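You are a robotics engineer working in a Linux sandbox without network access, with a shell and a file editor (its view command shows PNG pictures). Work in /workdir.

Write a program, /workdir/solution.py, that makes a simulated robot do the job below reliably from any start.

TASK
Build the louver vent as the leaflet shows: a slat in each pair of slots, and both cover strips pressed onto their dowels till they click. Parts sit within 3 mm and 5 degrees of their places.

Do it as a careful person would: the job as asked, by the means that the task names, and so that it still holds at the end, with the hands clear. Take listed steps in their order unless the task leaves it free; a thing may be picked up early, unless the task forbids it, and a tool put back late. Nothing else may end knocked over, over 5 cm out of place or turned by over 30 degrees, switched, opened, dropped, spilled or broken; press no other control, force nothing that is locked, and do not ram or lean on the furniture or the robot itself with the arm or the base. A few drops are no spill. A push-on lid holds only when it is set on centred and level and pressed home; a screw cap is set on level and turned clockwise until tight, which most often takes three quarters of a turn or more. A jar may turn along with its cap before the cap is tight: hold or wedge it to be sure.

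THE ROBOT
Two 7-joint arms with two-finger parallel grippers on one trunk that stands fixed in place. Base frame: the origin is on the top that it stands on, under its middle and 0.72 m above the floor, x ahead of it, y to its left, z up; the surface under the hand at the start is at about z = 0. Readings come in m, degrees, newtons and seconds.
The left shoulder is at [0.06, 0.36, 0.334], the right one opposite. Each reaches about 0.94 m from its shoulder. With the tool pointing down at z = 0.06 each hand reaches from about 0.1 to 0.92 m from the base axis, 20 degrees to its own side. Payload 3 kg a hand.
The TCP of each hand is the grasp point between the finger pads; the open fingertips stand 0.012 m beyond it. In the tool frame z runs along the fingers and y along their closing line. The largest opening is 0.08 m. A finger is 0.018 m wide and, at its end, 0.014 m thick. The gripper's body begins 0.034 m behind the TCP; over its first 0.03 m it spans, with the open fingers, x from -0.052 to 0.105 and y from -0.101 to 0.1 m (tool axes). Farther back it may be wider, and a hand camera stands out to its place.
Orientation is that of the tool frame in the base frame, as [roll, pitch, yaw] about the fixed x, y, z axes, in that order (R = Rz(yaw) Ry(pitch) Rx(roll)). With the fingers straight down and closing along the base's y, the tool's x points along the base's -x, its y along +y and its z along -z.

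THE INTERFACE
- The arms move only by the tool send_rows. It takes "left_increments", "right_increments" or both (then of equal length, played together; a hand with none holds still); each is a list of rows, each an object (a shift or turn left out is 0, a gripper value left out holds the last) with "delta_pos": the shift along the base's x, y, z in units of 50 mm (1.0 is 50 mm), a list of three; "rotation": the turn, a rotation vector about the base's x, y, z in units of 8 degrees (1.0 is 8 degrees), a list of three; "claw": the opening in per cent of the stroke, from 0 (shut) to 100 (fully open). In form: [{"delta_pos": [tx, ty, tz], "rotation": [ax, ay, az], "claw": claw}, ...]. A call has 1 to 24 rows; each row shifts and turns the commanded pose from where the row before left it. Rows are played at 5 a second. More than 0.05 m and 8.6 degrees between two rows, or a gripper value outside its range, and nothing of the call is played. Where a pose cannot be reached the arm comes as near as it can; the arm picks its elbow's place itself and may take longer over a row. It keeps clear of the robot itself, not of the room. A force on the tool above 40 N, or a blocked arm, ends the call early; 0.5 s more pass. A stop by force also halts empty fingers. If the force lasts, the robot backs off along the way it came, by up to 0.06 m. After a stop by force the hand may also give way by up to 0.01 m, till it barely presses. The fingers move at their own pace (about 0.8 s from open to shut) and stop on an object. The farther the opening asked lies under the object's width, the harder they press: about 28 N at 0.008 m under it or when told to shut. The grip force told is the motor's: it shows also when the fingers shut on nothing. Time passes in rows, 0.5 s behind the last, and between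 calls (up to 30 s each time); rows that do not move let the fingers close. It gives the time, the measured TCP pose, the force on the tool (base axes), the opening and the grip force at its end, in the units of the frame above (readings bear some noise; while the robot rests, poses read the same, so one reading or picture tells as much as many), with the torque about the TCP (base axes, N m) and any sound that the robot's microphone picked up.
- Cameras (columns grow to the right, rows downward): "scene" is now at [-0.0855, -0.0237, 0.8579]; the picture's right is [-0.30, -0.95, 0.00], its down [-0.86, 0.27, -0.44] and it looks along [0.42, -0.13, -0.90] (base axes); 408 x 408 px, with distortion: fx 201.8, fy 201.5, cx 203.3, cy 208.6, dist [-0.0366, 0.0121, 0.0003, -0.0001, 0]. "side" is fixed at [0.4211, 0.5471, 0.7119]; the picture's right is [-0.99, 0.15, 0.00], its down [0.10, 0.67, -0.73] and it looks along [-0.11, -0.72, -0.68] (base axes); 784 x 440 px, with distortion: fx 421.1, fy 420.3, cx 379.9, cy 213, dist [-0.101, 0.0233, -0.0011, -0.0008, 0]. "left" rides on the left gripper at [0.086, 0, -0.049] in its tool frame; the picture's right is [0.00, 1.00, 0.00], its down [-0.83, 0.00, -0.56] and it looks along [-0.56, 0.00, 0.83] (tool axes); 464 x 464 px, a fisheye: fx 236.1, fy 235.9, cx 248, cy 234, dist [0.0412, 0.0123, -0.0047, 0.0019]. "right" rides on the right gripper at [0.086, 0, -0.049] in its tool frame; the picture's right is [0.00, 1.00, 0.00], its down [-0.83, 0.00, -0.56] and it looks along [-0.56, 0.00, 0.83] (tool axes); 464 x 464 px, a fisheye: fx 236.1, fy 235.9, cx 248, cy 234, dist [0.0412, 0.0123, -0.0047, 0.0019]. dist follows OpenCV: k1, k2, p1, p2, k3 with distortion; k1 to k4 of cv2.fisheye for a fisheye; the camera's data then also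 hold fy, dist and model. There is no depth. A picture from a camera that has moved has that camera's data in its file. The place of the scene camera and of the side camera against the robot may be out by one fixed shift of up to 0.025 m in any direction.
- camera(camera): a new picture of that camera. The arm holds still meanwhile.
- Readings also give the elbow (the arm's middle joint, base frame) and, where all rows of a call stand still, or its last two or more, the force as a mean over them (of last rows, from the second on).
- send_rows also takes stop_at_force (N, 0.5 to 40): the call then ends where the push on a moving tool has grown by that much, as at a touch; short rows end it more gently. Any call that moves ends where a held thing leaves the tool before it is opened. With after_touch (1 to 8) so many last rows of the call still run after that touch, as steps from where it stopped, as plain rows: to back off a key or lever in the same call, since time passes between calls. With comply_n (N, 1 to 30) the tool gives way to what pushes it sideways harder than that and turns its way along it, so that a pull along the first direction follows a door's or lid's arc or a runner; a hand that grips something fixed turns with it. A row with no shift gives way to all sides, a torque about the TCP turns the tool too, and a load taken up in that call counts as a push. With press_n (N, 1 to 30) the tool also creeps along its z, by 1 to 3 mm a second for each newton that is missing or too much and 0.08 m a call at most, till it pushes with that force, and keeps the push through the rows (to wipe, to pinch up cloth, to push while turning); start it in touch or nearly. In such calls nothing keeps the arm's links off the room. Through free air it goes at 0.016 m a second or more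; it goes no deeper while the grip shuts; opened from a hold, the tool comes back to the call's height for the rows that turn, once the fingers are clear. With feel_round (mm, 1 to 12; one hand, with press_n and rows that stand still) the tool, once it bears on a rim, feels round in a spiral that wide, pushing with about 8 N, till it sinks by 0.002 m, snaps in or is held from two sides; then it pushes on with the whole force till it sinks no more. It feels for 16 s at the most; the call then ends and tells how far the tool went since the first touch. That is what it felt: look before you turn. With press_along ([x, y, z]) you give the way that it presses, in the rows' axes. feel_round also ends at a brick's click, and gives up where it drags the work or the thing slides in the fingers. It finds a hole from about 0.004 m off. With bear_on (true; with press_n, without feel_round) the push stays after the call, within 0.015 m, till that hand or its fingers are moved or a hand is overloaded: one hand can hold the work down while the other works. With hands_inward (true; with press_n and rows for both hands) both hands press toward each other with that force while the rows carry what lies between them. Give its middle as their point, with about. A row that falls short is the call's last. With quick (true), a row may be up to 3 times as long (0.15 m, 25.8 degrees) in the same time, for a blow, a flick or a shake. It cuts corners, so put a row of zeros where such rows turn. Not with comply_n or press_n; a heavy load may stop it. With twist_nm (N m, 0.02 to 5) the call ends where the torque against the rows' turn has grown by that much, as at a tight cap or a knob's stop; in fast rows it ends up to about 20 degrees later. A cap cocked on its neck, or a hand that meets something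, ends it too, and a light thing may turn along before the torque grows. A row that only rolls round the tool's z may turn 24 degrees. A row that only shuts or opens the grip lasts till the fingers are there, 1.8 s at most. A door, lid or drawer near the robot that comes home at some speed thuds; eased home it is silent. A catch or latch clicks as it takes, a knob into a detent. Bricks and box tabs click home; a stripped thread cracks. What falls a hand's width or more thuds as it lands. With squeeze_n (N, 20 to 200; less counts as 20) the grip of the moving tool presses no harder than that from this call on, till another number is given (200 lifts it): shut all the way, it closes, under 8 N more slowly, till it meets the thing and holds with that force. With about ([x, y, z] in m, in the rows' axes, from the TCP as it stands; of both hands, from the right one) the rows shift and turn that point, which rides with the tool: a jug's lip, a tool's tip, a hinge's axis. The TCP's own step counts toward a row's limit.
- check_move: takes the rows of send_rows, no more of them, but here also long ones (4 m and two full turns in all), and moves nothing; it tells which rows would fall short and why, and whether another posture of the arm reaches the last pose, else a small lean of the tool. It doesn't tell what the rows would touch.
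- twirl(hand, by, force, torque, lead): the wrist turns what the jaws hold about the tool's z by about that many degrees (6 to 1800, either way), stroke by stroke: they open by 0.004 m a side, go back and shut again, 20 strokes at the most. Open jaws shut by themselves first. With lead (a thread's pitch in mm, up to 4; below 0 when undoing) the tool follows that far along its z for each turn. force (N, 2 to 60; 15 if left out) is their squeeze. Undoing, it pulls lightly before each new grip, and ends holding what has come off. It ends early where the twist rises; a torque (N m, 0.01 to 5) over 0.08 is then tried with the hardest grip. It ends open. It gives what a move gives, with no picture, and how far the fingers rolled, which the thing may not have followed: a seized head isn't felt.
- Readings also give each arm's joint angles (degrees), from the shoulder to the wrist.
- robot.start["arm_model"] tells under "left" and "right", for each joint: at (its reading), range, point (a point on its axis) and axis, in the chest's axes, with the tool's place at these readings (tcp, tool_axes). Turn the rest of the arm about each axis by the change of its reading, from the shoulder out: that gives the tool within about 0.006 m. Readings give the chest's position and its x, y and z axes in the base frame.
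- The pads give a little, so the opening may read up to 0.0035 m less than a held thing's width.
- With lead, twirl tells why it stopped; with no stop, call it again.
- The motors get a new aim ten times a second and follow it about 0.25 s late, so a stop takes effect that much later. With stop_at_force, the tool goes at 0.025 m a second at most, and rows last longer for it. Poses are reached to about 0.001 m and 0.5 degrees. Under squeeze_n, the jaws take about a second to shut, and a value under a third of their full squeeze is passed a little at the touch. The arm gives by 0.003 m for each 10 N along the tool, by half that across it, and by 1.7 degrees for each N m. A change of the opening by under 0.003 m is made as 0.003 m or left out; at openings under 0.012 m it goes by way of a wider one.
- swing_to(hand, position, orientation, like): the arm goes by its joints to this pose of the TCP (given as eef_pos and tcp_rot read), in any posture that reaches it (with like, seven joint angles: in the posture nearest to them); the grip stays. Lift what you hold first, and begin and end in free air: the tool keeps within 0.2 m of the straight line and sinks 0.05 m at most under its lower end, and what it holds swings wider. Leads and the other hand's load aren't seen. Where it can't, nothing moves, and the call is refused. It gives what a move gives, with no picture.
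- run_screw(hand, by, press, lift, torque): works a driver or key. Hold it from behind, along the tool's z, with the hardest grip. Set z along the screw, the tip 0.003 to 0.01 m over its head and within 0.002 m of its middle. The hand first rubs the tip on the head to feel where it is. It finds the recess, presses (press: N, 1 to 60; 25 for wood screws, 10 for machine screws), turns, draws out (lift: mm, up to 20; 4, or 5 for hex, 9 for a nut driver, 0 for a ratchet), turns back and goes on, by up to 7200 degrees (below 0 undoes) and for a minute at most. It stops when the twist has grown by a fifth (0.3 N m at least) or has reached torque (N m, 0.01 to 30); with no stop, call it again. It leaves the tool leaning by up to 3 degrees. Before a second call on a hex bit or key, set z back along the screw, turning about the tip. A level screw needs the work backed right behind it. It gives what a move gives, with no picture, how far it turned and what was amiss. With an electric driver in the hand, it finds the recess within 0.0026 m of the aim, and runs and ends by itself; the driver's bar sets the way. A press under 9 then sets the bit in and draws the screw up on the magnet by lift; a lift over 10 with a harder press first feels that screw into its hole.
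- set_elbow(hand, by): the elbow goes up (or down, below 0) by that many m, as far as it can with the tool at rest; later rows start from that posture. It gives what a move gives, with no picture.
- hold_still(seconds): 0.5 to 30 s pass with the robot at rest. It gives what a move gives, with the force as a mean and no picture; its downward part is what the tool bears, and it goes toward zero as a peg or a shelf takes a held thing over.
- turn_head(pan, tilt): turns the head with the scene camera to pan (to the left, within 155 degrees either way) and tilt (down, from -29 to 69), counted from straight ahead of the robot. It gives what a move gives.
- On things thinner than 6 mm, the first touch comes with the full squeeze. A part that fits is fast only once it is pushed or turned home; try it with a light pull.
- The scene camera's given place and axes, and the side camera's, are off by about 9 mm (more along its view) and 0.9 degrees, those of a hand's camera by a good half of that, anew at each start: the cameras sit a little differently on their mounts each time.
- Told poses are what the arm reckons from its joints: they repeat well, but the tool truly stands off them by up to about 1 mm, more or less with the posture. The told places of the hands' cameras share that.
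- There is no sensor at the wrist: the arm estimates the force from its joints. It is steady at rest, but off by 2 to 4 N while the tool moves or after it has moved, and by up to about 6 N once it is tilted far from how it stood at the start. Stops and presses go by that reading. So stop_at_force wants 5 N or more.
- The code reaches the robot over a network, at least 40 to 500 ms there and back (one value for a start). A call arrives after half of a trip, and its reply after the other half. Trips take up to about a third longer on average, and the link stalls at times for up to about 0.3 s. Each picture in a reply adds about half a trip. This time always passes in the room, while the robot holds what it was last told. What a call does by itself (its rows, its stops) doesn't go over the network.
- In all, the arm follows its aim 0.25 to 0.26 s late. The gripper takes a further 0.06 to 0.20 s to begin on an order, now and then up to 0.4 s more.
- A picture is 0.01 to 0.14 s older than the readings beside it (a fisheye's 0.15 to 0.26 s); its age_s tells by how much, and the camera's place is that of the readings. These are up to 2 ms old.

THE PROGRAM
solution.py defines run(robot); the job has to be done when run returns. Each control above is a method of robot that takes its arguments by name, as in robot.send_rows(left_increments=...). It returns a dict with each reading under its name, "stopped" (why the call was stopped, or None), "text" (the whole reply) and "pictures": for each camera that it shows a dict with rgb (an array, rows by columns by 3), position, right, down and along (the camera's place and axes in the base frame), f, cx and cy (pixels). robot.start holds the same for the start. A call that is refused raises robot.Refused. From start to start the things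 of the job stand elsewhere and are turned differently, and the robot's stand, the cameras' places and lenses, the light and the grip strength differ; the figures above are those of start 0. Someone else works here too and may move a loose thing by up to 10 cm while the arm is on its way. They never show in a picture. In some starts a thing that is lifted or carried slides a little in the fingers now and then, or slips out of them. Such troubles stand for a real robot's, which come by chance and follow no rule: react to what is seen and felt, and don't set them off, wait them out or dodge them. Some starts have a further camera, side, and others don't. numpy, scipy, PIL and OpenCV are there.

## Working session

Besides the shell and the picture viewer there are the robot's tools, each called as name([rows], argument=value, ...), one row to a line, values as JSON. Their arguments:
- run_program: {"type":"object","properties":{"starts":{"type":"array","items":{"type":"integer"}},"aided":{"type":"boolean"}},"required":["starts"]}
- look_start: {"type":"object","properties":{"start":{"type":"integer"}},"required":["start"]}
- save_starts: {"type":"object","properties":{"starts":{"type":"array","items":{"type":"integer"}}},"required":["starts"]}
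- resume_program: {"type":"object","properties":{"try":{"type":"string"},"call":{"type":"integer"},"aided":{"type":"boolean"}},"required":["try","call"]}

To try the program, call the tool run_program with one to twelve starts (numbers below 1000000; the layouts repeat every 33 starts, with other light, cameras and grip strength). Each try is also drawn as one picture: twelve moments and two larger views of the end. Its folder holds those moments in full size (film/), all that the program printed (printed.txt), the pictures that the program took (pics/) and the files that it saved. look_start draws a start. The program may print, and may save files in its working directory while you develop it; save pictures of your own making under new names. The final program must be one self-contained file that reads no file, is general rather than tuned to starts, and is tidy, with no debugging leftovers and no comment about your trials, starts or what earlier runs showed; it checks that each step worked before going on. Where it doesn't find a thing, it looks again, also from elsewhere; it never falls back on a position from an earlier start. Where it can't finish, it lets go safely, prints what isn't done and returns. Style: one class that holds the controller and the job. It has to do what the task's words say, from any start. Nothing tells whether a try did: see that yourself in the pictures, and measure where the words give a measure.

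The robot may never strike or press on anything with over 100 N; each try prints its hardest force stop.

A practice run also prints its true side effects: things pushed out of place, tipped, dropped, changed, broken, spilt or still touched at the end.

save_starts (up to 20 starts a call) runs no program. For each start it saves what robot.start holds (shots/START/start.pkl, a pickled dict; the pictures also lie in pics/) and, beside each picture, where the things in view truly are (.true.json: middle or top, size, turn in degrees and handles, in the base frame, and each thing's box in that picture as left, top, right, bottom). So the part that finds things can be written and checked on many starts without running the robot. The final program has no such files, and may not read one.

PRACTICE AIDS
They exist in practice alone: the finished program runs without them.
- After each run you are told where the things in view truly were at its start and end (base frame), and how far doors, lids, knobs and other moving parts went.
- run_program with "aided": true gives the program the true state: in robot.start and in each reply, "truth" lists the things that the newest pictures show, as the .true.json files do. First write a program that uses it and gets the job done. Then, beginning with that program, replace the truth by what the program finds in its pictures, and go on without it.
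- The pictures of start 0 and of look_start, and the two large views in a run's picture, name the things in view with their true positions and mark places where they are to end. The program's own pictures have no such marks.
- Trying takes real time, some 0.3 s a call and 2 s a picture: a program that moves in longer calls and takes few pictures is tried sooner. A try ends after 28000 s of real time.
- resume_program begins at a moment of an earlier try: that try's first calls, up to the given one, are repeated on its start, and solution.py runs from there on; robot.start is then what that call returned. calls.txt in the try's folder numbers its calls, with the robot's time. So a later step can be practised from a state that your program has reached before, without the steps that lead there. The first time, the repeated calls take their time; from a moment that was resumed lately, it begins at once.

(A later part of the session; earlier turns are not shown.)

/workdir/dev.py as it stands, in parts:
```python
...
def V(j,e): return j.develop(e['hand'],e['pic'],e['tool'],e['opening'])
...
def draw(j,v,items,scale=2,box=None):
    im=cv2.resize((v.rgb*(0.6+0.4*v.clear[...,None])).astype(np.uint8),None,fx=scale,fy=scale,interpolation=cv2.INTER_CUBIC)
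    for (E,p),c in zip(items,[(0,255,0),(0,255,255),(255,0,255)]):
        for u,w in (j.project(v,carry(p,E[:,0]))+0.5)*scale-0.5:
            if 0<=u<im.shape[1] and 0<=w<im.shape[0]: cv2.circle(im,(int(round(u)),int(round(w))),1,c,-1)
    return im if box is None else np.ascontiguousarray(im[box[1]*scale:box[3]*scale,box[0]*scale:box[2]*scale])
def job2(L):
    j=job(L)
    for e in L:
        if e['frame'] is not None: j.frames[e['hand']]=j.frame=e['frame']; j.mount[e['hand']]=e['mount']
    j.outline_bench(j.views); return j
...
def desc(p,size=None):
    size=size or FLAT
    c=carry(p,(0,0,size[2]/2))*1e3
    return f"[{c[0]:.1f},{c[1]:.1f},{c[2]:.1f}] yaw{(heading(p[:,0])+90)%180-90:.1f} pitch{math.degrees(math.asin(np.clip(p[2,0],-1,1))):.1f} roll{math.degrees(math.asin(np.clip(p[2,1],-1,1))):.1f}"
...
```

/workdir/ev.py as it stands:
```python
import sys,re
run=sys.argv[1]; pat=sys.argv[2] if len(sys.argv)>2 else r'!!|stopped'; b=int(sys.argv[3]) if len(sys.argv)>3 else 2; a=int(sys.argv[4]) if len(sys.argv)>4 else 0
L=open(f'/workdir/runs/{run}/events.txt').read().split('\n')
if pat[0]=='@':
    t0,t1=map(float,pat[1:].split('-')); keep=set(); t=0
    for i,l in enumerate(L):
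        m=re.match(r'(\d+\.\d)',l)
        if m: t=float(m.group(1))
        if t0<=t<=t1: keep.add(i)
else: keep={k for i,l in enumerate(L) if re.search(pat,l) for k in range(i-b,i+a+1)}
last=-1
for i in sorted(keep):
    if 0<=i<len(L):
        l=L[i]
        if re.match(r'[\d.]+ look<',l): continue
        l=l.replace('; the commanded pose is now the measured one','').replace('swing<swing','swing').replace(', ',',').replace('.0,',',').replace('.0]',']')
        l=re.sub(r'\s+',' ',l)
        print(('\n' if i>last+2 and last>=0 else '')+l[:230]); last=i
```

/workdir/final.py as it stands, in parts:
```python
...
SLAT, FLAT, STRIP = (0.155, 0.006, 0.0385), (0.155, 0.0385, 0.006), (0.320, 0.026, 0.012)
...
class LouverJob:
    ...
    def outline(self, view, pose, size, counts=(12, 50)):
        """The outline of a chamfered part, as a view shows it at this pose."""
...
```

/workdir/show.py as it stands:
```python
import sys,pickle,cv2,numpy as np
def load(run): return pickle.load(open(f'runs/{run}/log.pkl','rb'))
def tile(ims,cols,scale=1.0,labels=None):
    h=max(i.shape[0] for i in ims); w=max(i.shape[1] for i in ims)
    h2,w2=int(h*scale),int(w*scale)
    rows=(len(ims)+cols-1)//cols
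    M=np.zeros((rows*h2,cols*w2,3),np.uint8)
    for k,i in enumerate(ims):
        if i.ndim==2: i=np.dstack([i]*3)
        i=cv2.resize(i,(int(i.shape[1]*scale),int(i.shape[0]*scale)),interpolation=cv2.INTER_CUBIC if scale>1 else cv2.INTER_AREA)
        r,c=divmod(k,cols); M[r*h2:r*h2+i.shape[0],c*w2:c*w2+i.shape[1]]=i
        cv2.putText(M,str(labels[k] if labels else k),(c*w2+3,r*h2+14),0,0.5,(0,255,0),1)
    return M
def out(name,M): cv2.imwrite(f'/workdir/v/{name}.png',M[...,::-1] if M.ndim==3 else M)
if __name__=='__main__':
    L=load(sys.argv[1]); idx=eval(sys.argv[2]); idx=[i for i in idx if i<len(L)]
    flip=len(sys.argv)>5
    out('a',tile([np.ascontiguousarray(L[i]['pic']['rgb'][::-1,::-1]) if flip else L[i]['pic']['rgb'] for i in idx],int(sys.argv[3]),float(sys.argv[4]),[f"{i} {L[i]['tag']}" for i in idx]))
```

run_program(starts=[100,101,102,103,104,105,106,107,108,109,110,111])

```text
start 100: the program ran to its end; ended at 579 s after 409 calls; force stops 0; side effects: none; picture: runs/041_start100/film.png
truly, at the start (base frame, m): louver slat middle [0.462, 0.498, 0.031], turned -88.0 degrees; louver slat middle [0.463, 0.458, 0.031], turned -88.0 degrees; louver slat middle [0.464, 0.418, 0.031], turned -88.0 degrees; louver slat middle [0.465, 0.378, 0.031], turned -88.0 degrees; louver slat middle [0.32, -0.186, 0.031], turned -91.0 degrees; louver slat middle [0.319, -0.226, 0.031], turned -91.0 degrees; louver slat middle [0.319, -0.266, 0.031], turned -91.0 degrees; louver slat middle [0.318, -0.306, 0.031], turned -91.0 degrees; louver slat middle [0.317, -0.346, 0.031], turned -91.0 degrees; cover strip middle [0.157, -0.021, 0.006], turned -77.0 degrees; cover strip middle [0.249, 0.073, 0.006], turned -85.0 degrees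; slat stand middle [0.464, 0.438, 0.012], turned 2.0 degrees; leaflet middle [0.692, 0.199, 0.133], turned -90.0 degrees; spring clamp middle [0.751, 0.536, 0.012], turned -98.0 degrees; folding rule middle [0.73, -0.4, 0.017], turned -80.0 degrees; slat stand middle [0.319, -0.266, 0.012], turned -1.0 degrees
truly, at the end (base frame, m): louver slat middle [0.446, 0.182, 0.02], turned -90.0 degrees; louver slat middle [0.445, 0.154, 0.02], turned -90.0 degrees; louver slat middle [0.446, 0.126, 0.02], turned -90.0 degrees; louver slat middle [0.446, 0.098, 0.02], turned -90.0 degrees; louver slat middle [0.446, -0.042, 0.02], turned -90.0 degrees; louver slat middle [0.445, -0.014, 0.02], turned -90.0 degrees; louver slat middle [0.445, 0.014, 0.02], turned -90.0 degrees; louver slat middle [0.446, 0.042, 0.02], turned -90.0 degrees; louver slat middle [0.445, 0.07, 0.02], turned -90.0 degrees; cover strip middle [0.363, 0.069, 0.042], turned -90.0 degrees; cover strip middle [0.529, 0.069, 0.042], turned -90.0 degrees
empty [] covers 2 forced 1

start 101: the program ran to its end; ended at 793 s after 607 calls; force stops 0; side effects: none; picture: runs/041_start101/film.png
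truly, at the start (base frame, m): louver slat middle [0.571, 0.379, 0.031], turned -117.0 degrees; louver slat middle [0.552, 0.344, 0.031], turned -117.0 degrees; louver slat middle [0.534, 0.308, 0.031], turned -117.0 degrees; louver slat middle [0.516, 0.272, 0.031], turned -117.0 degrees; louver slat middle [0.418, -0.296, 0.031], turned -92.0 degrees; louver slat middle [0.417, -0.336, 0.031], turned -92.0 degrees; louver slat middle [0.415, -0.376, 0.031], turned -92.0 degrees; louver slat middle [0.413, -0.416, 0.031], turned -92.0 degrees; louver slat middle [0.412, -0.456, 0.031], turned -92.0 degrees; cover strip middle [0.176, 0.014, 0.006], turned 93.0 degrees; cover strip middle [0.274, -0.044, 0.006], turned -87.0 degrees; leaflet middle [0.719, 0.0, 0.133], turned -90.0 degrees; louver frame middle [0.445, -0.03, 0.023], turned -90.0 degrees; slat stand middle [0.543, 0.326, 0.012], turned -27.0 degrees; slat stand middle [0.415, -0.376, 0.012], turned -2.0 degrees; folding rule middle [0.73, -0.5, 0.017], turned -80.0 degrees
truly, at the end (base frame, m): louver slat middle [0.444, 0.027, 0.02], turned -90.0 degrees; louver slat middle [0.444, -0.001, 0.02], turned -90.0 degrees; louver slat middle [0.445, -0.057, 0.02], turned -90.0 degrees; louver slat middle [0.444, -0.085, 0.02], turned -90.0 degrees; louver slat middle [0.445, -0.141, 0.02], turned -90.0 degrees; louver slat middle [0.445, -0.113, 0.02], turned -90.0 degrees; louver slat middle [0.445, -0.029, 0.02], turned -90.0 degrees; louver slat middle [0.445, 0.055, 0.02], turned -90.0 degrees; louver slat middle [0.445, 0.083, 0.02], turned -90.0 degrees; cover strip middle [0.527, -0.03, 0.042], turned 90.0 degrees; cover strip middle [0.361, -0.03, 0.042], turned -90.0 degrees
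empty [] covers 2 forced 5 216s insert_slat x; 475s SLIP

start 102: the program ran to its end; ended at 515 s after 389 calls; force stops 0; side effects: none; picture: runs/041_start102/film.png
truly, at the start (base frame, m): louver slat middle [0.384, 0.471, 0.031], turned -108.0 degrees; louver slat middle [0.372, 0.433, 0.031], turned -108.0 degrees; louver slat middle [0.36, 0.394, 0.031], turned -108.0 degrees; louver slat middle [0.348, 0.356, 0.031], turned -108.0 degrees; louver slat middle [0.459, -0.213, 0.031], turned -90.0 degrees; louver slat middle [0.458, -0.253, 0.031], turned -90.0 degrees; louver slat middle [0.458, -0.293, 0.031], turned -90.0 degrees; louver slat middle [0.458, -0.333, 0.031], turned -90.0 degrees; louver slat middle [0.458, -0.373, 0.031], turned -90.0 degrees; cover strip middle [0.141, 0.124, 0.006], turned -92.0 degrees; cover strip middle [0.264, 0.09, 0.006], turned -81.0 degrees; slat stand middle [0.458, -0.293, 0.012], turned 0.0 degrees; leaflet middle [0.696, 0.084, 0.133], turned -89.0 degrees; slat stand middle [0.366, 0.414, 0.012], turned -18.0 degrees; spring clamp middle [0.751, 0.536, 0.012], turned -98.0 degrees; folding rule middle [0.73, -0.4, 0.017], turned -80.0 degrees
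truly, at the end (base frame, m): louver slat middle [0.445, 0.126, 0.02], turned -90.0 degrees; louver slat middle [0.445, 0.154, 0.02], turned -90.0 degrees; louver slat middle [0.445, 0.182, 0.02], turned -90.0 degrees; louver slat middle [0.445, 0.042, 0.02], turned -90.0 degrees; louver slat middle [0.445, -0.042, 0.02], turned -90.0 degrees; louver slat middle [0.445, -0.014, 0.02], turned -90.0 degrees; louver slat middle [0.445, 0.014, 0.02], turned -90.0 degrees; louver slat middle [0.445, 0.07, 0.02], turned -90.0 degrees; louver slat middle [0.445, 0.098, 0.02], turned -90.0 degrees; cover strip middle [0.362, 0.069, 0.042], turned -90.0 degrees; cover strip middle [0.528, 0.069, 0.042], turned -90.0 degrees
empty [] covers 2 forced 0

start 103: the program ran to its end; ended at 1513 s after 1032 calls; force stops 0; side effects: none; picture: runs/041_start103/film.png
truly, at the start (base frame, m): louver slat middle [0.486, 0.457, 0.031], turned -90.0 degrees; louver slat middle [0.486, 0.417, 0.031], turned -90.0 degrees; louver slat middle [0.486, 0.377, 0.031], turned -90.0 degrees; louver slat middle [0.486, 0.337, 0.031], turned -90.0 degrees; louver slat middle [0.349, -0.263, 0.031], turned -116.0 degrees; louver slat middle [0.332, -0.299, 0.031], turned -116.0 degrees; louver slat middle [0.314, -0.335, 0.031], turned -116.0 degrees; louver slat middle [0.297, -0.371, 0.031], turned -116.0 degrees; louver slat middle [0.28, -0.407, 0.031], turned -116.0 degrees; cover strip middle [0.135, 0.073, 0.006], turned 68.0 degrees; cover strip middle [0.251, 0.025, 0.006], turned -93.0 degrees; leaflet middle [0.687, 0.097, 0.133], turned -87.0 degrees; slat stand middle [0.314, -0.335, 0.012], turned -26.0 degrees; slat stand middle [0.486,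 0.397, 0.012], turned 0.0 degrees; folding rule middle [0.73, -0.45, 0.017], turned -80.0 degrees; spring clamp middle [0.751, 0.486, 0.012], turned -98.0 degrees
truly, at the end (base frame, m): louver slat middle [0.445, 0.059, 0.032], turned -86.0 degrees; louver slat middle [0.446, 0.049, 0.02], turned -90.0 degrees; louver slat middle [0.445, 0.021, 0.02], turned -90.0 degrees; louver slat middle [0.445, -0.007, 0.02], turned -90.0 degrees; louver slat middle [0.446, -0.091, 0.02], turned -90.0 degrees; louver slat middle [0.446, -0.063, 0.02], turned -90.0 degrees; louver slat middle [0.446, -0.035, 0.02], turned -90.0 degrees; louver slat middle [0.448, 0.074, 0.033], turned -83.0 degrees; louver slat middle [0.28, -0.406, 0.031], turned -116.0 degrees; cover strip middle [0.135, 0.073, 0.006], turned 68.0 degrees; cover strip middle [0.251, 0.025, 0.006], turned -93.0 degrees
Not finished, time.
3 slats and 2 cover strips are not in place.
empty [6, 7, 8] covers 0 forced 0 304s slat_is_home x; 324s drag; 370s drag; 418s drag; 465s drag; 512s drag; 552s drag; 595s drag

start 104: the program ran to its end; ended at 685 s after 440 calls; force stops 0; side effects: none; picture: runs/041_start104/film.png
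truly, at the start (base frame, m): louver slat middle [0.502, 0.44, 0.031], turned -113.0 degrees; louver slat middle [0.487, 0.403, 0.031], turned -113.0 degrees; louver slat middle [0.471, 0.367, 0.031], turned -113.0 degrees; louver slat middle [0.456, 0.33, 0.031], turned -113.0 degrees; louver slat middle [0.423, -0.179, 0.031], turned -99.0 degrees; louver slat middle [0.417, -0.219, 0.031], turned -99.0 degrees; louver slat middle [0.411, -0.258, 0.031], turned -99.0 degrees; louver slat middle [0.405, -0.298, 0.031], turned -99.0 degrees; louver slat middle [0.399, -0.338, 0.031], turned -99.0 degrees; cover strip middle [0.133, 0.105, 0.006], turned -87.0 degrees; cover strip middle [0.236, -0.076, 0.006], turned -104.0 degrees; leaflet middle [0.706, -0.041, 0.133], turned -85.0 degrees; slat stand middle [0.411, -0.258, 0.012], turned -9.0 degrees; slat stand middle [0.479, 0.385, 0.012], turned -23.0 degrees; louver frame middle [0.445, 0.07, 0.023], turned -90.0 degrees; folding rule middle [0.73, -0.4, 0.017], turned -80.0 degrees
truly, at the end (base frame, m): louver slat middle [0.445, 0.126, 0.02], turned -90.0 degrees; louver slat middle [0.445, 0.098, 0.02], turned -90.0 degrees; louver slat middle [0.445, 0.182, 0.02], turned -90.0 degrees; louver slat middle [0.444, 0.154, 0.02], turned -90.0 degrees; louver slat middle [0.445, -0.042, 0.02], turned -90.0 degrees; louver slat middle [0.445, -0.014, 0.02], turned -90.0 degrees; louver slat middle [0.445, 0.014, 0.02], turned -90.0 degrees; louver slat middle [0.445, 0.042, 0.02], turned -90.0 degrees; louver slat middle [0.445, 0.07, 0.02], turned -90.0 degrees; cover strip middle [0.362, 0.07, 0.042], turned -90.0 degrees; cover strip middle [0.528, 0.07, 0.042], turned -90.0 degrees
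empty [] covers 2 forced 1 327s locate_slat x; 506s sweep x

start 105: the program ran to its end; ended at 824 s after 599 calls; force stops 0; side effects: none; picture: runs/041_start105/film.png
truly, at the start (base frame, m): louver slat middle [0.512, 0.385, 0.031], turned -117.0 degrees; louver slat middle [0.494, 0.349, 0.031], turned -117.0 degrees; louver slat middle [0.476, 0.314, 0.031], turned -117.0 degrees; louver slat middle [0.458, 0.278, 0.031], turned -117.0 degrees; louver slat middle [0.477, -0.334, 0.031], turned -116.0 degrees; louver slat middle [0.459, -0.37, 0.031], turned -116.0 degrees; louver slat middle [0.441, -0.406, 0.031], turned -116.0 degrees; louver slat middle [0.424, -0.442, 0.031], turned -116.0 degrees; louver slat middle [0.406, -0.478, 0.031], turned -116.0 degrees; cover strip middle [0.15, 0.097, 0.006], turned 76.0 degrees; cover strip middle [0.242, -0.147, 0.006], turned -93.0 degrees; louver frame middle [0.445, -0.03, 0.023], turned -90.0 degrees; slat stand middle [0.441, -0.406, 0.012], turned -26.0 degrees; slat stand middle [0.485, 0.332, 0.012], turned -27.0 degrees; folding rule middle [0.73, -0.5, 0.017], turned -80.0 degrees; leaflet middle [0.723, -0.118, 0.133], turned -91.0 degrees
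truly, at the end (base frame, m): louver slat middle [0.446, 0.027, 0.02], turned -90.0 degrees; louver slat middle [0.445, -0.001, 0.02], turned -90.0 degrees; louver slat middle [0.445, -0.029, 0.02], turned -90.0 degrees; louver slat middle [0.445, -0.085, 0.02], turned -90.0 degrees; louver slat middle [0.445, -0.141, 0.02], turned -90.0 degrees; louver slat middle [0.445, -0.113, 0.02], turned -90.0 degrees; louver slat middle [0.445, -0.057, 0.02], turned -90.0 degrees; louver slat middle [0.446, 0.055, 0.02], turned -90.0 degrees; louver slat middle [0.445, 0.083, 0.02], turned -90.0 degrees; cover strip middle [0.363, -0.029, 0.042], turned 90.0 degrees; cover strip middle [0.529, -0.029, 0.042], turned -90.0 degrees
empty [] covers 2 forced 3 271s slat_is_home x; 314s hand_over x; 541s sweep x

start 106: the program ran to its end; ended at 812 s after 605 calls; force stops 0; side effects: none; picture: runs/041_start106/film.png
truly, at the start (base frame, m): louver slat middle [0.431, 0.491, 0.031], turned -104.0 degrees; louver slat middle [0.421, 0.452, 0.031], turned -104.0 degrees; louver slat middle [0.411, 0.413, 0.031], turned -104.0 degrees; louver slat middle [0.402, 0.374, 0.031], turned -104.0 degrees; louver slat middle [0.465, -0.218, 0.031], turned -91.0 degrees; louver slat middle [0.464, -0.258, 0.031], turned -91.0 degrees; louver slat middle [0.464, -0.298, 0.031], turned -91.0 degrees; louver slat middle [0.463, -0.338, 0.031], turned -91.0 degrees; louver slat middle [0.462, -0.378, 0.031], turned -91.0 degrees; cover strip middle [0.174, -0.114, 0.006], turned -129.0 degrees; cover strip middle [0.274, 0.405, 0.006], turned 89.0 degrees; leaflet middle [0.694, 0.026, 0.133], turned -88.0 degrees; folding rule middle [0.73, -0.4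, 0.017], turned -80.0 degrees; slat stand middle [0.464, -0.298, 0.012], turned -1.0 degrees; slat stand middle [0.416, 0.433, 0.012], turned -14.0 degrees; louver frame middle [0.445, 0.07, 0.023], turned -90.0 degrees
truly, at the end (base frame, m): louver slat middle [0.446, 0.126, 0.02], turned -90.0 degrees; louver slat middle [0.446, 0.154, 0.02], turned -90.0 degrees; louver slat middle [0.446, 0.098, 0.02], turned -90.0 degrees; louver slat middle [0.446, 0.182, 0.02], turned -90.0 degrees; louver slat middle [0.446, -0.042, 0.02], turned -90.0 degrees; louver slat middle [0.446, -0.014, 0.02], turned -90.0 degrees; louver slat middle [0.446, 0.014, 0.02], turned -90.0 degrees; louver slat middle [0.446, 0.042, 0.02], turned -90.0 degrees; louver slat middle [0.446, 0.07, 0.02], turned -90.0 degrees; cover strip middle [0.362, 0.07, 0.042], turned -90.0 degrees; cover strip middle [0.528, 0.07, 0.042], turned 90.0 degrees
empty [] covers 2 forced 4 371s take x; 657s sweep x; 720s drag

start 107: the program ran to its end; ended at 665 s after 448 calls; force stops 0; side effects: none; picture: runs/041_start107/film.png
truly, at the start (base frame, m): louver slat middle [0.518, 0.323, 0.031], turned -127.0 degrees; louver slat middle [0.494, 0.291, 0.031], turned -127.0 degrees; louver slat middle [0.47, 0.259, 0.031], turned -127.0 degrees; louver slat middle [0.446, 0.227, 0.031], turned -127.0 degrees; louver slat middle [0.36, -0.351, 0.031], turned -111.0 degrees; louver slat middle [0.346, -0.388, 0.031], turned -111.0 degrees; louver slat middle [0.331, -0.425, 0.031], turned -111.0 degrees; louver slat middle [0.317, -0.462, 0.031], turned -111.0 degrees; louver slat middle [0.302, -0.5, 0.031], turned -111.0 degrees; cover strip middle [0.148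, -0.006, 0.006], turned -107.0 degrees; cover strip middle [0.261, -0.099, 0.006], turned -89.0 degrees; leaflet middle [0.697, -0.085, 0.133], turned -87.0 degrees; louver frame middle [0.445, -0.08, 0.023], turned -90.0 degrees; slat stand middle [0.331, -0.425, 0.012], turned -21.0 degrees; slat stand middle [0.482, 0.275, 0.012], turned -37.0 degrees; folding rule middle [0.73, -0.55, 0.017], turned -80.0 degrees
truly, at the end (base frame, m): louver slat middle [0.445, -0.052, 0.02], turned -90.0 degrees; louver slat middle [0.445, -0.136, 0.02], turned -90.0 degrees; louver slat middle [0.445, -0.08, 0.02], turned -90.0 degrees; louver slat middle [0.444, -0.108, 0.02], turned -90.0 degrees; louver slat middle [0.444, -0.192, 0.02], turned -90.0 degrees; louver slat middle [0.445, -0.164, 0.02], turned -90.0 degrees; louver slat middle [0.445, -0.024, 0.02], turned -90.0 degrees; louver slat middle [0.444, 0.004, 0.02], turned -90.0 degrees; louver slat middle [0.444, 0.032, 0.02], turned -90.0 degrees; cover strip middle [0.528, -0.08, 0.042], turned -90.0 degrees; cover strip middle [0.362, -0.08, 0.042], turned -90.0 degrees
empty [] covers 2 forced 1 444s locate_strip x

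start 108: the program ran to its end; ended at 519 s after 418 calls; force stops 0; side effects: none; picture: runs/041_start108/film.png
truly, at the start (base frame, m): louver slat middle [0.335, 0.276, 0.031], turned -103.0 degrees; louver slat middle [0.326, 0.237, 0.031], turned -103.0 degrees; louver slat middle [0.318, 0.198, 0.031], turned -103.0 degrees; louver slat middle [0.309, 0.159, 0.031], turned -103.0 degrees; louver slat middle [0.344, -0.431, 0.031], turned -75.0 degrees; louver slat middle [0.354, -0.47, 0.031], turned -75.0 degrees; louver slat middle [0.364, -0.508, 0.031], turned -75.0 degrees; louver slat middle [0.374, -0.547, 0.031], turned -75.0 degrees; louver slat middle [0.385, -0.586, 0.031], turned -75.0 degrees; cover strip middle [0.113, -0.142, 0.006], turned 96.0 degrees; cover strip middle [0.265, -0.198, 0.006], turned -95.0 degrees; leaflet middle [0.714, -0.11, 0.133], turned -91.0 degrees; slat stand middle [0.364, -0.508, 0.012], turned 15.0 degrees; louver frame middle [0.445, -0.13, 0.023], turned -90.0 degrees
truly, at the end (base frame, m): louver slat middle [0.445, -0.129, 0.02], turned -90.0 degrees; louver slat middle [0.445, -0.157, 0.02], turned -90.0 degrees; louver slat middle [0.445, -0.186, 0.02], turned -90.0 degrees; louver slat middle [0.445, -0.213, 0.02], turned -90.0 degrees; louver slat middle [0.445, -0.017, 0.02], turned -90.0 degrees; louver slat middle [0.445, -0.046, 0.02], turned -90.0 degrees; louver slat middle [0.445, -0.074, 0.02], turned -90.0 degrees; louver slat middle [0.445, -0.101, 0.02], turned -90.0 degrees; louver slat middle [0.445, -0.241, 0.02], turned -90.0 degrees; cover strip middle [0.362, -0.13, 0.042], turned 90.0 degrees; cover strip middle [0.528, -0.13, 0.042], turned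 -90.0 degrees
empty [] covers 2 forced 1

start 109: the program ran to its end; ended at 613 s after 469 calls; force stops 1, the hardest at 40 N; side effects: none; picture: runs/041_start109/film.png
truly, at the start (base frame, m): louver slat middle [0.445, 0.251, 0.031], turned -74.0 degrees; louver slat middle [0.456, 0.213, 0.031], turned -74.0 degrees; louver slat middle [0.467, 0.174, 0.031], turned -74.0 degrees; louver slat middle [0.478, 0.136, 0.031], turned -74.0 degrees; louver slat middle [0.506, -0.435, 0.031], turned -115.0 degrees; louver slat middle [0.489, -0.471, 0.031], turned -115.0 degrees; louver slat middle [0.472, -0.507, 0.031], turned -115.0 degrees; louver slat middle [0.455, -0.544, 0.031], turned -115.0 degrees; louver slat middle [0.438, -0.58, 0.031], turned -115.0 degrees; cover strip middle [0.112, -0.136, 0.006], turned -77.0 degrees; cover strip middle [0.223, -0.091, 0.006], turned -86.0 degrees; leaflet middle [0.651, -0.129, 0.133], turned -94.0 degrees; slat stand middle [0.472, -0.507, 0.012], turned -25.0 degrees; louver frame middle [0.395, -0.13, 0.023], turned -90.0 degrees; slat stand middle [0.462, 0.194, 0.012], turned 16.0 degrees; folding rule middle [0.68, -0.6, 0.017], turned -80.0 degrees
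truly, at the end (base frame, m): louver slat middle [0.395, -0.073, 0.02], turned -90.0 degrees; louver slat middle [0.396, -0.101, 0.02], turned -90.0 degrees; louver slat middle [0.396, -0.129, 0.02], turned -90.0 degrees; louver slat middle [0.395, -0.157, 0.02], turned -90.0 degrees; louver slat middle [0.395, -0.241, 0.02], turned -90.0 degrees; louver slat middle [0.396, -0.213, 0.02], turned -90.0 degrees; louver slat middle [0.395, -0.185, 0.02], turned -90.0 degrees; louver slat middle [0.396, -0.045, 0.02], turned -90.0 degrees; louver slat middle [0.395, -0.017, 0.02], turned -90.0 degrees; cover strip middle [0.312, -0.13, 0.042], turned -90.0 degrees; cover strip middle [0.478, -0.13, 0.042], turned -90.0 degrees
empty [] covers 2 forced 2 381s sweep x; 577s HIT bear<set_strip<build_strips

start 110: the program ran to its end; ended at 717 s after 399 calls; force stops 0; side effects: none; picture: runs/041_start110/film.png
truly, at the start (base frame, m): louver slat middle [0.441, 0.414, 0.031], turned -86.0 degrees; louver slat middle [0.444, 0.375, 0.031], turned -86.0 degrees; louver slat middle [0.447, 0.335, 0.031], turned -86.0 degrees; louver slat middle [0.449, 0.295, 0.031], turned -86.0 degrees; louver slat middle [0.347, -0.325, 0.031], turned -60.0 degrees; louver slat middle [0.367, -0.36, 0.031], turned -60.0 degrees; louver slat middle [0.387, -0.394, 0.031], turned -60.0 degrees; louver slat middle [0.407, -0.429, 0.031], turned -60.0 degrees; louver slat middle [0.428, -0.464, 0.031], turned -60.0 degrees; cover strip middle [0.257, 0.154, 0.006], turned -86.0 degrees; cover strip middle [0.131, -0.144, 0.006], turned 101.0 degrees; leaflet middle [0.689, 0.034, 0.133], turned -87.0 degrees; slat stand middle [0.387, -0.394, 0.012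], turned 30.0 degrees; folding rule middle [0.73, -0.5, 0.017], turned -80.0 degrees; louver frame middle [0.445, -0.03, 0.023], turned -90.0 degrees; slat stand middle [0.445, 0.355, 0.012], turned 4.0 degrees
truly, at the end (base frame, m): louver slat middle [0.445, 0.055, 0.02], turned -90.0 degrees; louver slat middle [0.445, 0.027, 0.02], turned -90.0 degrees; louver slat middle [0.445, -0.029, 0.02], turned -90.0 degrees; louver slat middle [0.444, -0.085, 0.02], turned -90.0 degrees; louver slat middle [0.445, -0.141, 0.02], turned -90.0 degrees; louver slat middle [0.444, -0.113, 0.02], turned -90.0 degrees; louver slat middle [0.445, 0.083, 0.02], turned -90.0 degrees; louver slat middle [0.445, -0.001, 0.02], turned -90.0 degrees; louver slat middle [0.445, -0.057, 0.02], turned -90.0 degrees; cover strip middle [0.528, -0.03, 0.042], turned -90.0 degrees; cover strip middle [0.362, -0.029, 0.042], turned 90.0 degrees
empty [] covers 2 forced 0

start 111: the program ran to its end; ended at 566 s after 401 calls; force stops 0; side effects: none; picture: runs/041_start111/film.png
truly, at the start (base frame, m): louver slat middle [0.477, 0.421, 0.031], turned -57.0 degrees; louver slat middle [0.498, 0.387, 0.031], turned -57.0 degrees; louver slat middle [0.52, 0.353, 0.031], turned -57.0 degrees; louver slat middle [0.541, 0.32, 0.031], turned -57.0 degrees; louver slat middle [0.41, -0.261, 0.031], turned -57.0 degrees; louver slat middle [0.432, -0.294, 0.031], turned -57.0 degrees; louver slat middle [0.454, -0.328, 0.031], turned -57.0 degrees; louver slat middle [0.476, -0.361, 0.031], turned -57.0 degrees; louver slat middle [0.498, -0.394, 0.031], turned -57.0 degrees; cover strip middle [0.127, 0.045, 0.006], turned 72.0 degrees; cover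 strip middle [0.225, -0.001, 0.006], turned -90.0 degrees; leaflet middle [0.668, -0.014, 0.133], turned -89.0 degrees; slat stand middle [0.454, -0.328, 0.012], turned 33.0 degrees; folding rule middle [0.68, -0.45, 0.017], turned -80.0 degrees; slat stand middle [0.509, 0.37, 0.012], turned 33.0 degrees; louver frame middle [0.395, 0.02, 0.023], turned -90.0 degrees
truly, at the end (base frame, m): louver slat middle [0.395, 0.076, 0.02], turned -90.0 degrees; louver slat middle [0.395, 0.048, 0.02], turned -90.0 degrees; louver slat middle [0.396, 0.02, 0.02], turned -90.0 degrees; louver slat middle [0.395, -0.008, 0.02], turned -90.0 degrees; louver slat middle [0.396, -0.092, 0.02], turned -90.0 degrees; louver slat middle [0.396, -0.064, 0.02], turned -90.0 degrees; louver slat middle [0.395, -0.036, 0.02], turned -90.0 degrees; louver slat middle [0.395, 0.132, 0.02], turned -90.0 degrees; louver slat middle [0.395, 0.104, 0.02], turned -90.0 degrees; cover strip middle [0.312, 0.02, 0.042], turned -90.0 degrees; cover strip middle [0.478, 0.02, 0.042], turned -90.0 degrees
empty [] covers 2 forced 1 424s sweep x
```

```bash
cd /workdir; python3 ev.py 041_start103 @283-375 | cut -c1-220 | grep -v "swing<travel<look_round\|move<travel<look_round\|move<withdraw<travel\|look<look_round"; cat > q49.py <<'E'
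from dev import *
L=load('041_start103'); j=job2(L)
for k,e in enumerate(L):
    if e.get('stray'): print(k,round(e['state']['clock']),e['world']['empty'],None if e['stray'][2] is None else desc(e['stray'][2]))
print([(k,e['tag']) for k,e in enumerate(L) if 270<e['state']['clock']<330])
E
python3 q49.py
```

```text
283.0 grip<take<fetch l [485.6,456.2,47.6] [179.9,0.1,-179.8] F=[-0.7,-0.1,1.6] o=0.0055 q=[-14,18,1,148,-2,14,-11] 
284.7 move<take<fetch l [484.9,456.3,67.6] [179.9,0,-179.7] F=[-0.7,0.1,-0.6] o=0.0055 q=[-14,14,2,149,-2,16,-11] 
286.1 move<withdraw<bring l [445,456.2,105.2] [179.9,0.1,-179.7] F=[1.8,-0.4,0.7] o=0.0053 q=[-15,3,1,157,0,20,-13] 
288.3 move<sweep<<genexpr> l [443.8,229.9,104.9] [150.1,0.1,-179.8] F=[1.2,0.3,0.2] o=0.0053 q=[11,10,15,144,-41,48,60] 
290.3 move<sweep<<genexpr> l [444.8,44.5,104.4] [150.1,0,-179.8] F=[0.7,0.7,-0.7] o=0.0053 q=[25,26,22,120,-33,64,69] 
291.1 move<bring<insert_slat l [444.7,44.9,86] [150.2,0.1,-179.9] F=[0.4,0.7,0.2] o=0.0053 q=[25,28,21,120,-35,62,70] 
292.0 look#31 present left
 fit n=112 met=0.92 [-0.1 0.2 0.1] [-0. 0.3 0. ]
 fit n=112 met=0.92 [-0.1 0. 0.2] [-0. 0.2 -0. ]
 fit n=390 met=0.88 [-0.5 -0.2 0.2] [-0.1 0. -0.1]
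293.5 move<settle<insert_slat l [443.5,41.1,72.8] [149.8,0.6,179.7] F=[2,-1.6,0.6] o=0.0053 q=[26,30,20,119,-36,61,72] 
294.7 move<settle<insert_slat l [444.6,42.1,72.7] [150.3,0.1,179.7] F=[0.3,-0.2,0.9] o=0.0053 q=[26,30,20,119,-36,61,71] 
296.0 move<settle<insert_slat l [444.6,41.1,72.4] [149.8,0.6,179.7] F=[0.5,-0.6,0.3] o=0.0053 q=[26,30,20,119,-36,61,72] 
297.2 move<settle<insert_slat l [443.8,41.7,73.5] [149.8,0.1,179.7] F=[1.4,0.6,0.4] o=0.0053 q=[26,30,20,119,-36,61,71] 
298.6 move<insert_slat<build_slats l [444.6,47.5,63.3] [149.9,0,179.9] F=[3.5,-3.1,5.1] o=0.0055 q=[26,31,20,120,-36,60,71] 
300.1 grip<insert_slat<build_slats l [444.6,47.5,63.2] [149.8,-0.1,179.8] F=[0.2,-1.4,0.7] o=0.0123 q=[26,31,20,120,-36,60,71] 
300.9 insert_slat<build_slats<run l [444.7,47.4,63.3] [149.9,-0.1,179.8] F=[0.3,-1.4,0.7] o=0.0123 q=[26,31,20,120,-36,60,71] 
302.1 move<insert_slat<build_slats l [443.7,36.8,81.7] [149.8,0.4,179.9] F=[0.8,0,-0.7] o=0.0123 q=[26,29,21,119,-35,62,71] 
303.3 move<slat_is_home<build_slats l [443.9,77.6,125] [149.9,0.4,179.8] F=[0,0.7,0.2] o=0.0123 q=[23,20,21,126,-32,62,66] 
304.1 look#32 slat_is_home left
 fit n=390 met=0.61 [-0.5 -0.3 0.1] [-0.1 0. 0. ]
!! slat_is_home x
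305.8 grip<look_round<find_stray l [443.8,77.1,125] [149.8,0.4,179.9] F=[-0.2,0.8,-0.1] o=0.0801 q=[23,20,21,126,-32,62,66] 
309.9 look#33 look_round left
315.1 look#34 look_round left
318.9 look#35 look_round left
324.1 look#36 look_round left
!! stray#36
!! drag
334.7 grip<drag<fetch_or_drag l [505.7,-31.8,160.4] [-179.9,-19.9,180] F=[2.1,1,0.3] o=0.0 q=[38,28,0,103,13,65,31] 
341.0 swing<travel<drag l [444.4,61.2,125.1] [-179.9,-0.1,-0.9] F=[0.5,0.4,-0.5] o=0.0 q=[33,11,4,140,-2,29,-142] 
342.2 move<travel<drag l [443.7,61.4,79.7] [-179.9,0,-0.9] F=[0.5,1.1,0.6] o=0.0 q=[36,18,2,140,-2,23,-142] 
343.8 move<drag<fetch_or_drag l [445,61.1,71.8] [180,-0.1,-0.9] F=[0.2,-1.2,0.9] o=0.0 q=[36,19,2,139,-2,22,-142] ["stopped in row 4 (left hand): the force on the tool changed by as much as was asked; the commanded pose 
346.8 bear<drag<fetch_or_drag l [444.9,105.7,50] [180,0,-0.9] F=[0.6,0,0.6] o=0.0 q=[31,20,2,144,-2,16,-146] 
347.6 move<lift_off<drag l [445.2,106.3,79.5] [180,-0.1,-0.9] F=[1,-0.4,-0.4] o=0.0 q=[31,15,2,144,-2,20,-146] 
348.8 move<withdraw<look_round l [445.1,105.7,125.4] [180,-0.1,-0.9] F=[0.3,-0.1,0.1] o=0.0 q=[30,8,4,145,-1,27,-147] 
350.3 grip<look_round<find_stray l [445.2,105.7,125.5] [180,-0.1,-0.9] F=[0.3,-0.2,0.1] o=0.0801 q=[30,8,4,145,-1,27,-147] 
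357.1 look#37 look_round left
362.1 look#38 look_round left
366.9 look#39 look_round left
370.5 look#40 look_round left
!! stray#40
!! drag
36 324 [6, 7, 8] [444.2,59.4,45.8] yaw-1.0 pitch4.1 roll-46.5
40 370 [6, 7, 8] [443.7,66.0,39.6] yaw3.0 pitch9.8 roll-46.0
44 418 [6, 7, 8] [443.2,71.8,32.4] yaw8.7 pitch14.4 roll-40.2
48 465 [6, 7, 8] [443.3,72.0,32.6] yaw8.8 pitch14.9 roll-39.1
52 512 [6, 7, 8] [442.5,72.8,32.2] yaw8.8 pitch14.7 roll-38.9
56 552 [6, 7, 8] [442.3,73.0,32.7] yaw8.7 pitch14.8 roll-39.8
60 595 [6, 7, 8] [443.0,72.5,33.1] yaw9.0 pitch14.4 roll-41.5
64 636 [6, 7, 8] [441.5,66.9,23.2] yaw8.8 pitch15.8 roll-3.6
68 676 [6, 7, 8] [510.6,-3.7,50.0] yaw-89.2 pitch-1.7 roll-62.5
72 724 [6, 7, 8] None
81 825 [6, 7, 8] [297.0,-369.2,31.2] yaw-25.2 pitch-0.7 roll-88.5
90 920 [6, 7, 8] [296.9,-369.2,31.2] yaw-25.6 pitch0.3 roll-88.4
99 1014 [6, 7, 8] [296.6,-372.2,31.5] yaw-25.9 pitch1.0 roll81.8
108 1101 [6, 7, 8] [296.5,-368.3,31.2] yaw-25.7 pitch-0.8 roll-88.0
117 1195 [6, 7, 8] [296.5,-367.2,30.0] yaw-25.9 pitch0.4 roll-84.6
128 1277 [6, 7, 8] [444.2,58.8,43.5] yaw-3.5 pitch6.7 roll47.7
132 1317 [6, 7, 8] [445.8,69.0,33.7] yaw-11.9 pitch15.4 roll44.3
136 1361 [6, 7, 8] [446.5,68.5,33.0] yaw-11.7 pitch14.9 roll44.6
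140 1408 [6, 7, 8] [447.1,67.7,32.2] yaw-11.3 pitch14.1 roll38.7
144 1452 [6, 7, 8] [444.4,59.2,32.6] yaw19.7 pitch13.6 roll-41.4
148 1498 [6, 7, 8] [449.2,73.9,33.4] yaw-8.0 pitch12.8 roll43.8
[(29, 'slat_is_home'), (30, 'fetch'), (31, 'present'), (32, 'slat_is_home'), (33, 'look_round'), (34, 'look_round'), (35, 'look_round'), (36, 'look_round')]
```

```bash
cd /workdir; cat > q50.py <<'E'
from dev import *
L=load('041_start103'); j=job2(L)
ims=[draw(j,V(j,L[31]),[(f[0],f[2]) for f in L[31]['fits'][-2:]],scale=2),draw(j,V(j,L[32]),[],scale=2)]
for k in (34,36):
    v=V(j,L[k]); ims.append(draw(j,v,[(j.outline(v,L[36]['stray'][2],FLAT),L[36]['stray'][2])],scale=2))
out('a',tile(ims,2))
E
python3 q50.py
```

```text
(no output)
```

View /workdir/v/a.png

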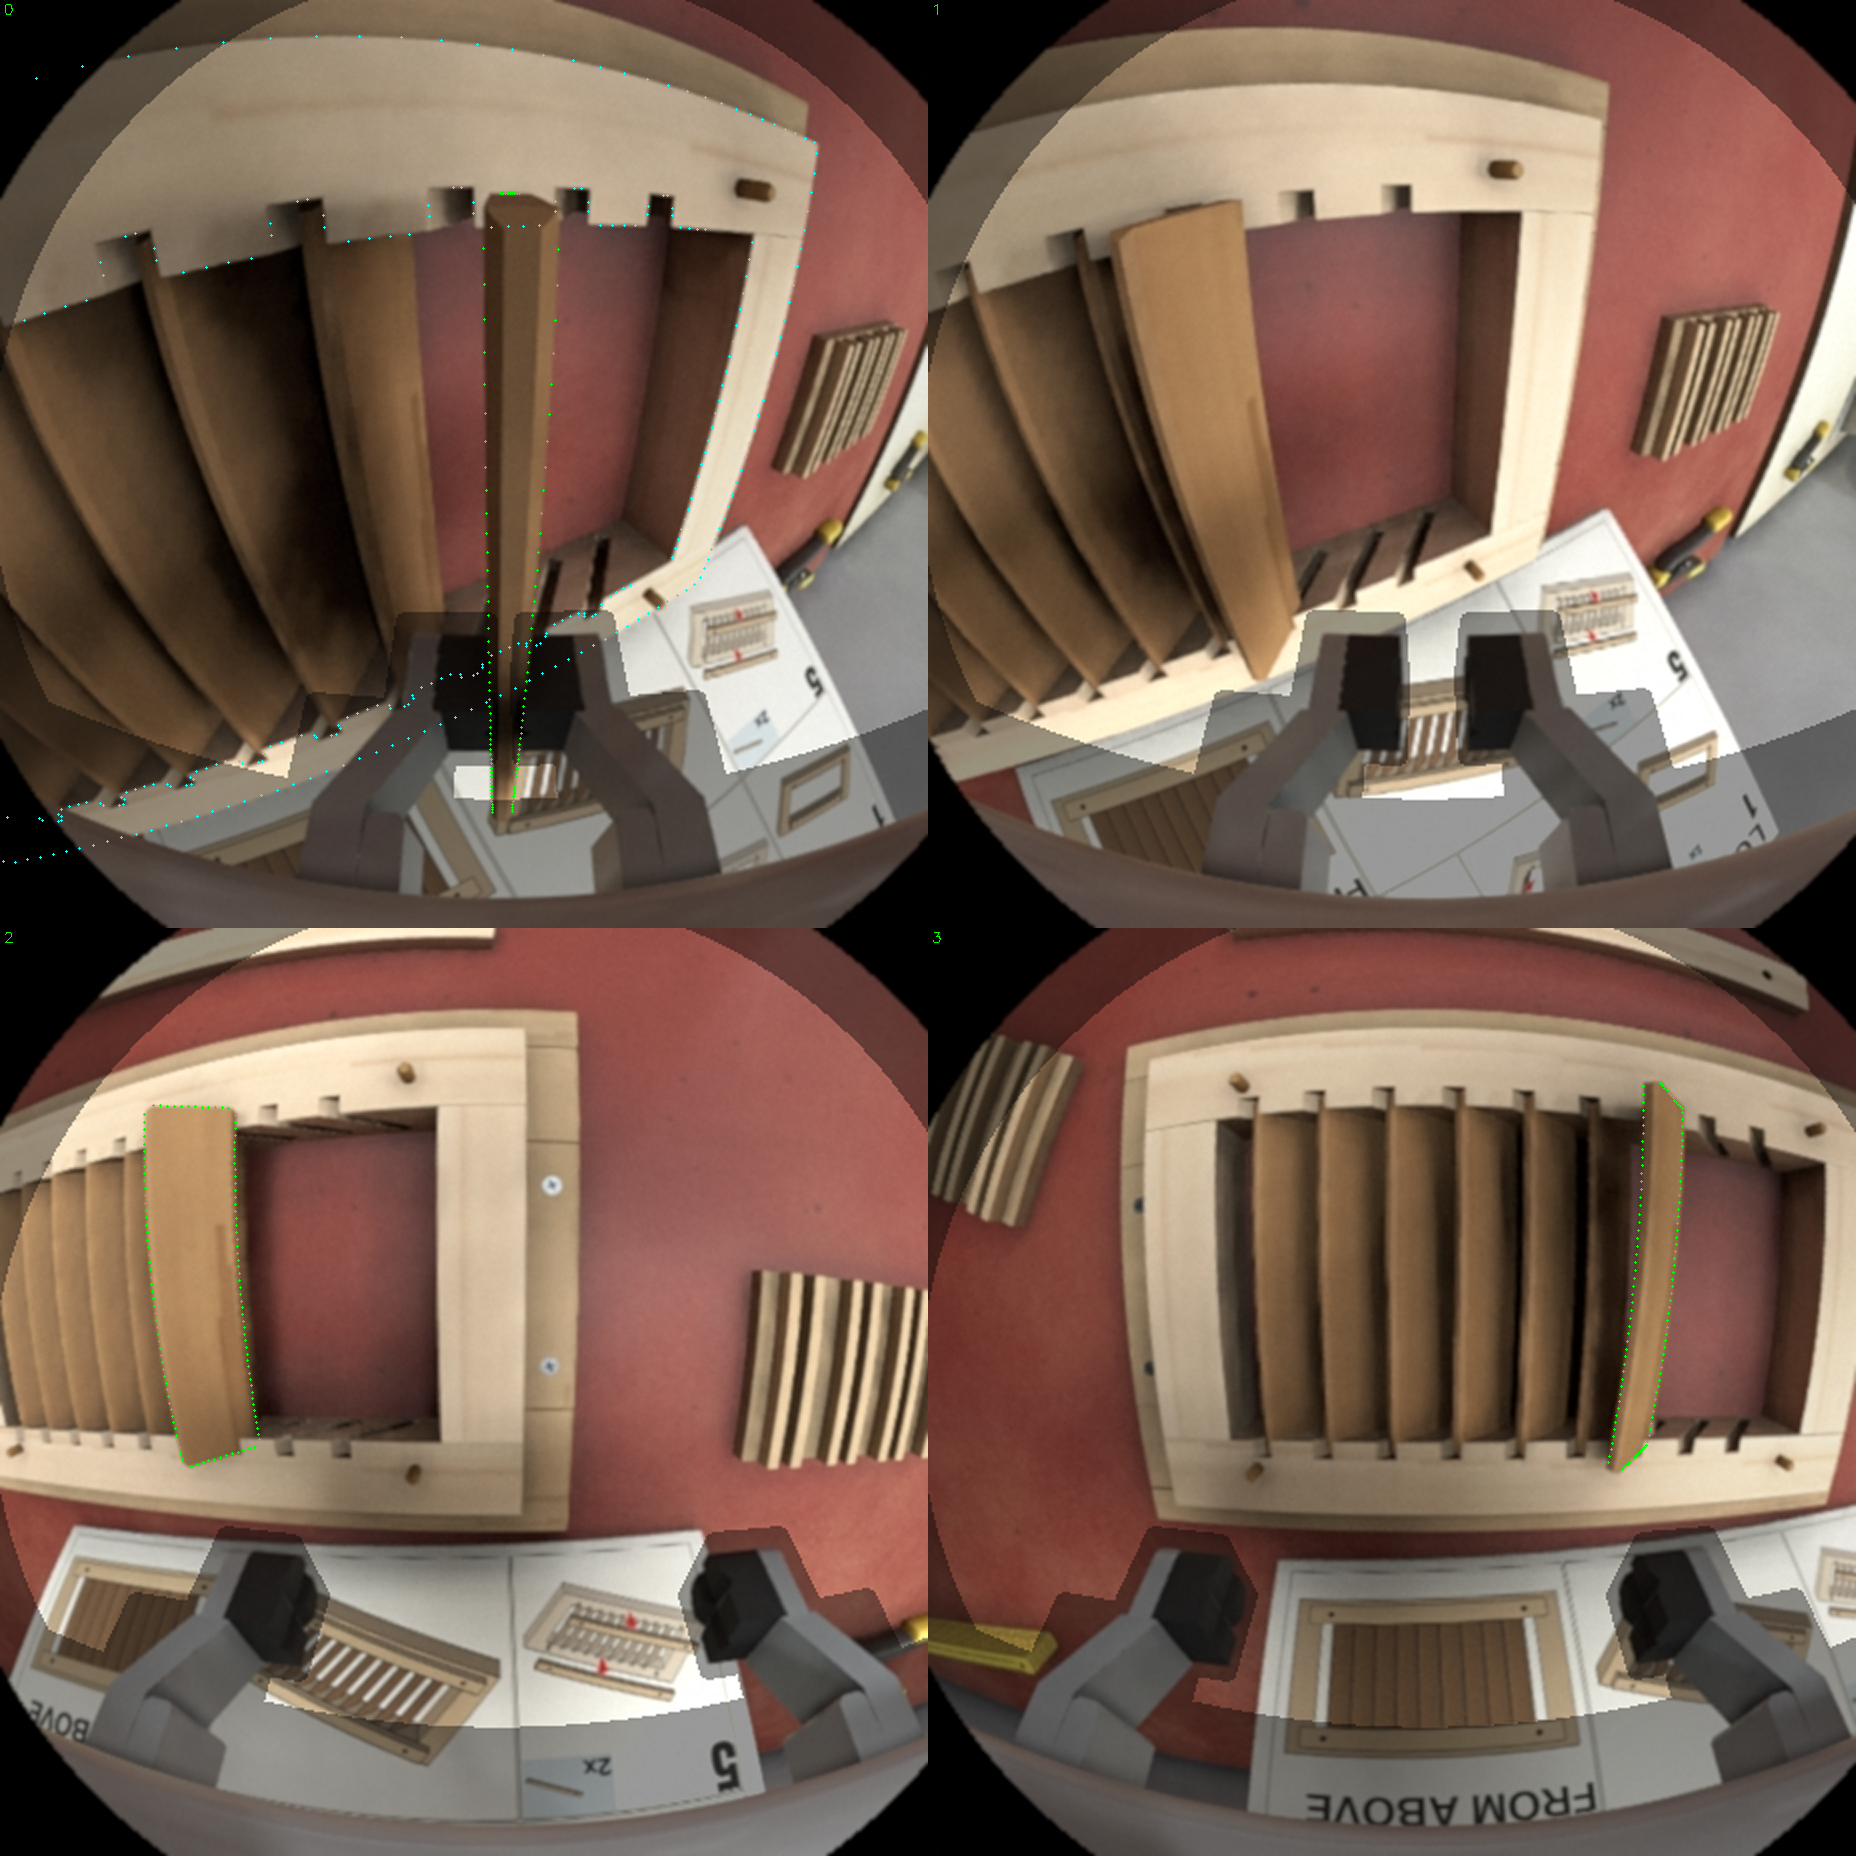

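```bash
cd /workdir; cat q31.py; head -c 1500 runs/041_start103/calls.txt; ls runs/041_start103
```

```text
import re,glob,sys,numpy as np
from scipy.spatial.transform import Rotation as R
np.set_printoptions(suppress=True,precision=1,linewidth=200)
rows=[]
for f in sorted(sum((glob.glob(f'runs/{p}*/events.txt') for p in sys.argv[1:]),[])):
    L=[l for l in open(f).read().split('\n') if re.match(r'[\d.]+ \S+ [lr] \[',l)]
    for a,b in zip(L,L[1:]):
        if 'settle<insert_slat' in a and ' move<insert_slat' in b:
            def P(l):
                m=re.findall(r'\[([-\d., ]+)\]',l); return [np.array(eval(x)) for x in m[:4]]
            pa,pb=P(a),P(b); M=R.from_euler('xyz',pa[1],degrees=True).as_matrix()
            d=(pb[0]-pa[0])@M; F=(pb[2]-pa[2])@M; dr=(R.from_euler('xyz',pa[1],degrees=True).inv()*R.from_euler('xyz',pb[1],degrees=True)).as_rotvec(degrees=True)
            rows.append((f.split('/')[1],a.split()[0],a.split()[2],d,F,dr,pa[3],pa[1]))
print(len(rows))
F=np.array([r[4] for r in rows]); n=np.linalg.norm(F,axis=1)
print(np.histogram(n,[0,2,3,4,5,6,7,8,9,10,11,13,20,50])[0])
for h in 'lr':
    k=np.array([r[2]==h for r in rows])&(n<9); print(h,k.sum(),F[k].mean(0),F[k].std(0))
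for r in rows:
    if np.linalg.norm(r[4])>6: print(*r[:3],'d',r[3],'F',r[4],'dr',r[5],'q',r[6],r[7])
1 1.9 s swing_to
2 4.1 s swing_to
3 4.9 s send_rows
4 5.0 s camera
5 5.9 s send_rows
6 6.1 s camera
7 8.1 s swing_to
8 10.2 s swing_to
9 11.0 s send_rows
10 11.1 s camera
11 13.0 s swing_to
12 13.8 s send_rows
13 13.9 s camera
14 16.5 s swing_to
15 17.3 s send_rows
16 17.4 s camera
17 20.3 s swing_to
18 21.2 s send_rows
19 21.3 s camera
20 26.0 s swing_to
21 28.6 s swing_to
22 29.4 s send_rows
23 29.5 s camera
24 31.3 s swing_to
25 32.1 s send_rows
26 32.2 s camera
27 34.9 s swing_to
28 35.8 s send_rows
29 35.9 s camera
30 38.8 s swing_to
31 39.6 s send_rows
32 39.7 s camera
33 42.3 s send_rows
34 45.4 s swing_to
35 47.8 s swing_to
36 49.3 s send_rows
37 50.1 s send_rows
38 50.2 s camera
39 51.5 s send_rows
40 52.9 s send_rows
41 55.3 s swing_to
42 57.9 s swing_to
43 58.7 s send_rows
44 58.8 s camera
45 61.5 s send_rows
46 64.1 s swing_to
47 66.9 s swing_to
48 68.2 s send_rows
49 69.0 s send_rows
50 69.1 s camera
51 70.1 s send_rows
52 71.5 s send_rows
53 72.7 s send_rows
54 74.0 s send_rows
55 75.2 s send_rows
56 76.4 s send_rows
57 78.1 s send_rows
58 79.1 s send_rows
59 80.7 s send_rows
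60 82.0 s send_rows
61 83.8 s send_rows
62 85.2 s send_rows
63 86.0 s send_rows
64 86.9 s send_rows
65 87.0 s camera
66 88.3 s send_rows
67 89.5 s send_rows
68 90.8 s send_rows
69 92.0 s send_rows
70 93.4 s send_rows
71 94.9 s send_rows
72 95.8 s send_rows
73 97.0 s send_rows
74 98.2 s send_rows
75 99.0 s send_rows
76 99.1 s camera
77 100.9 s send_rows
78 103.0 s swing_to
79 105.0 s send_rocalls.txt
events.txt
film
film.png
log.pkl
pics
printed.txt
solution.py
```

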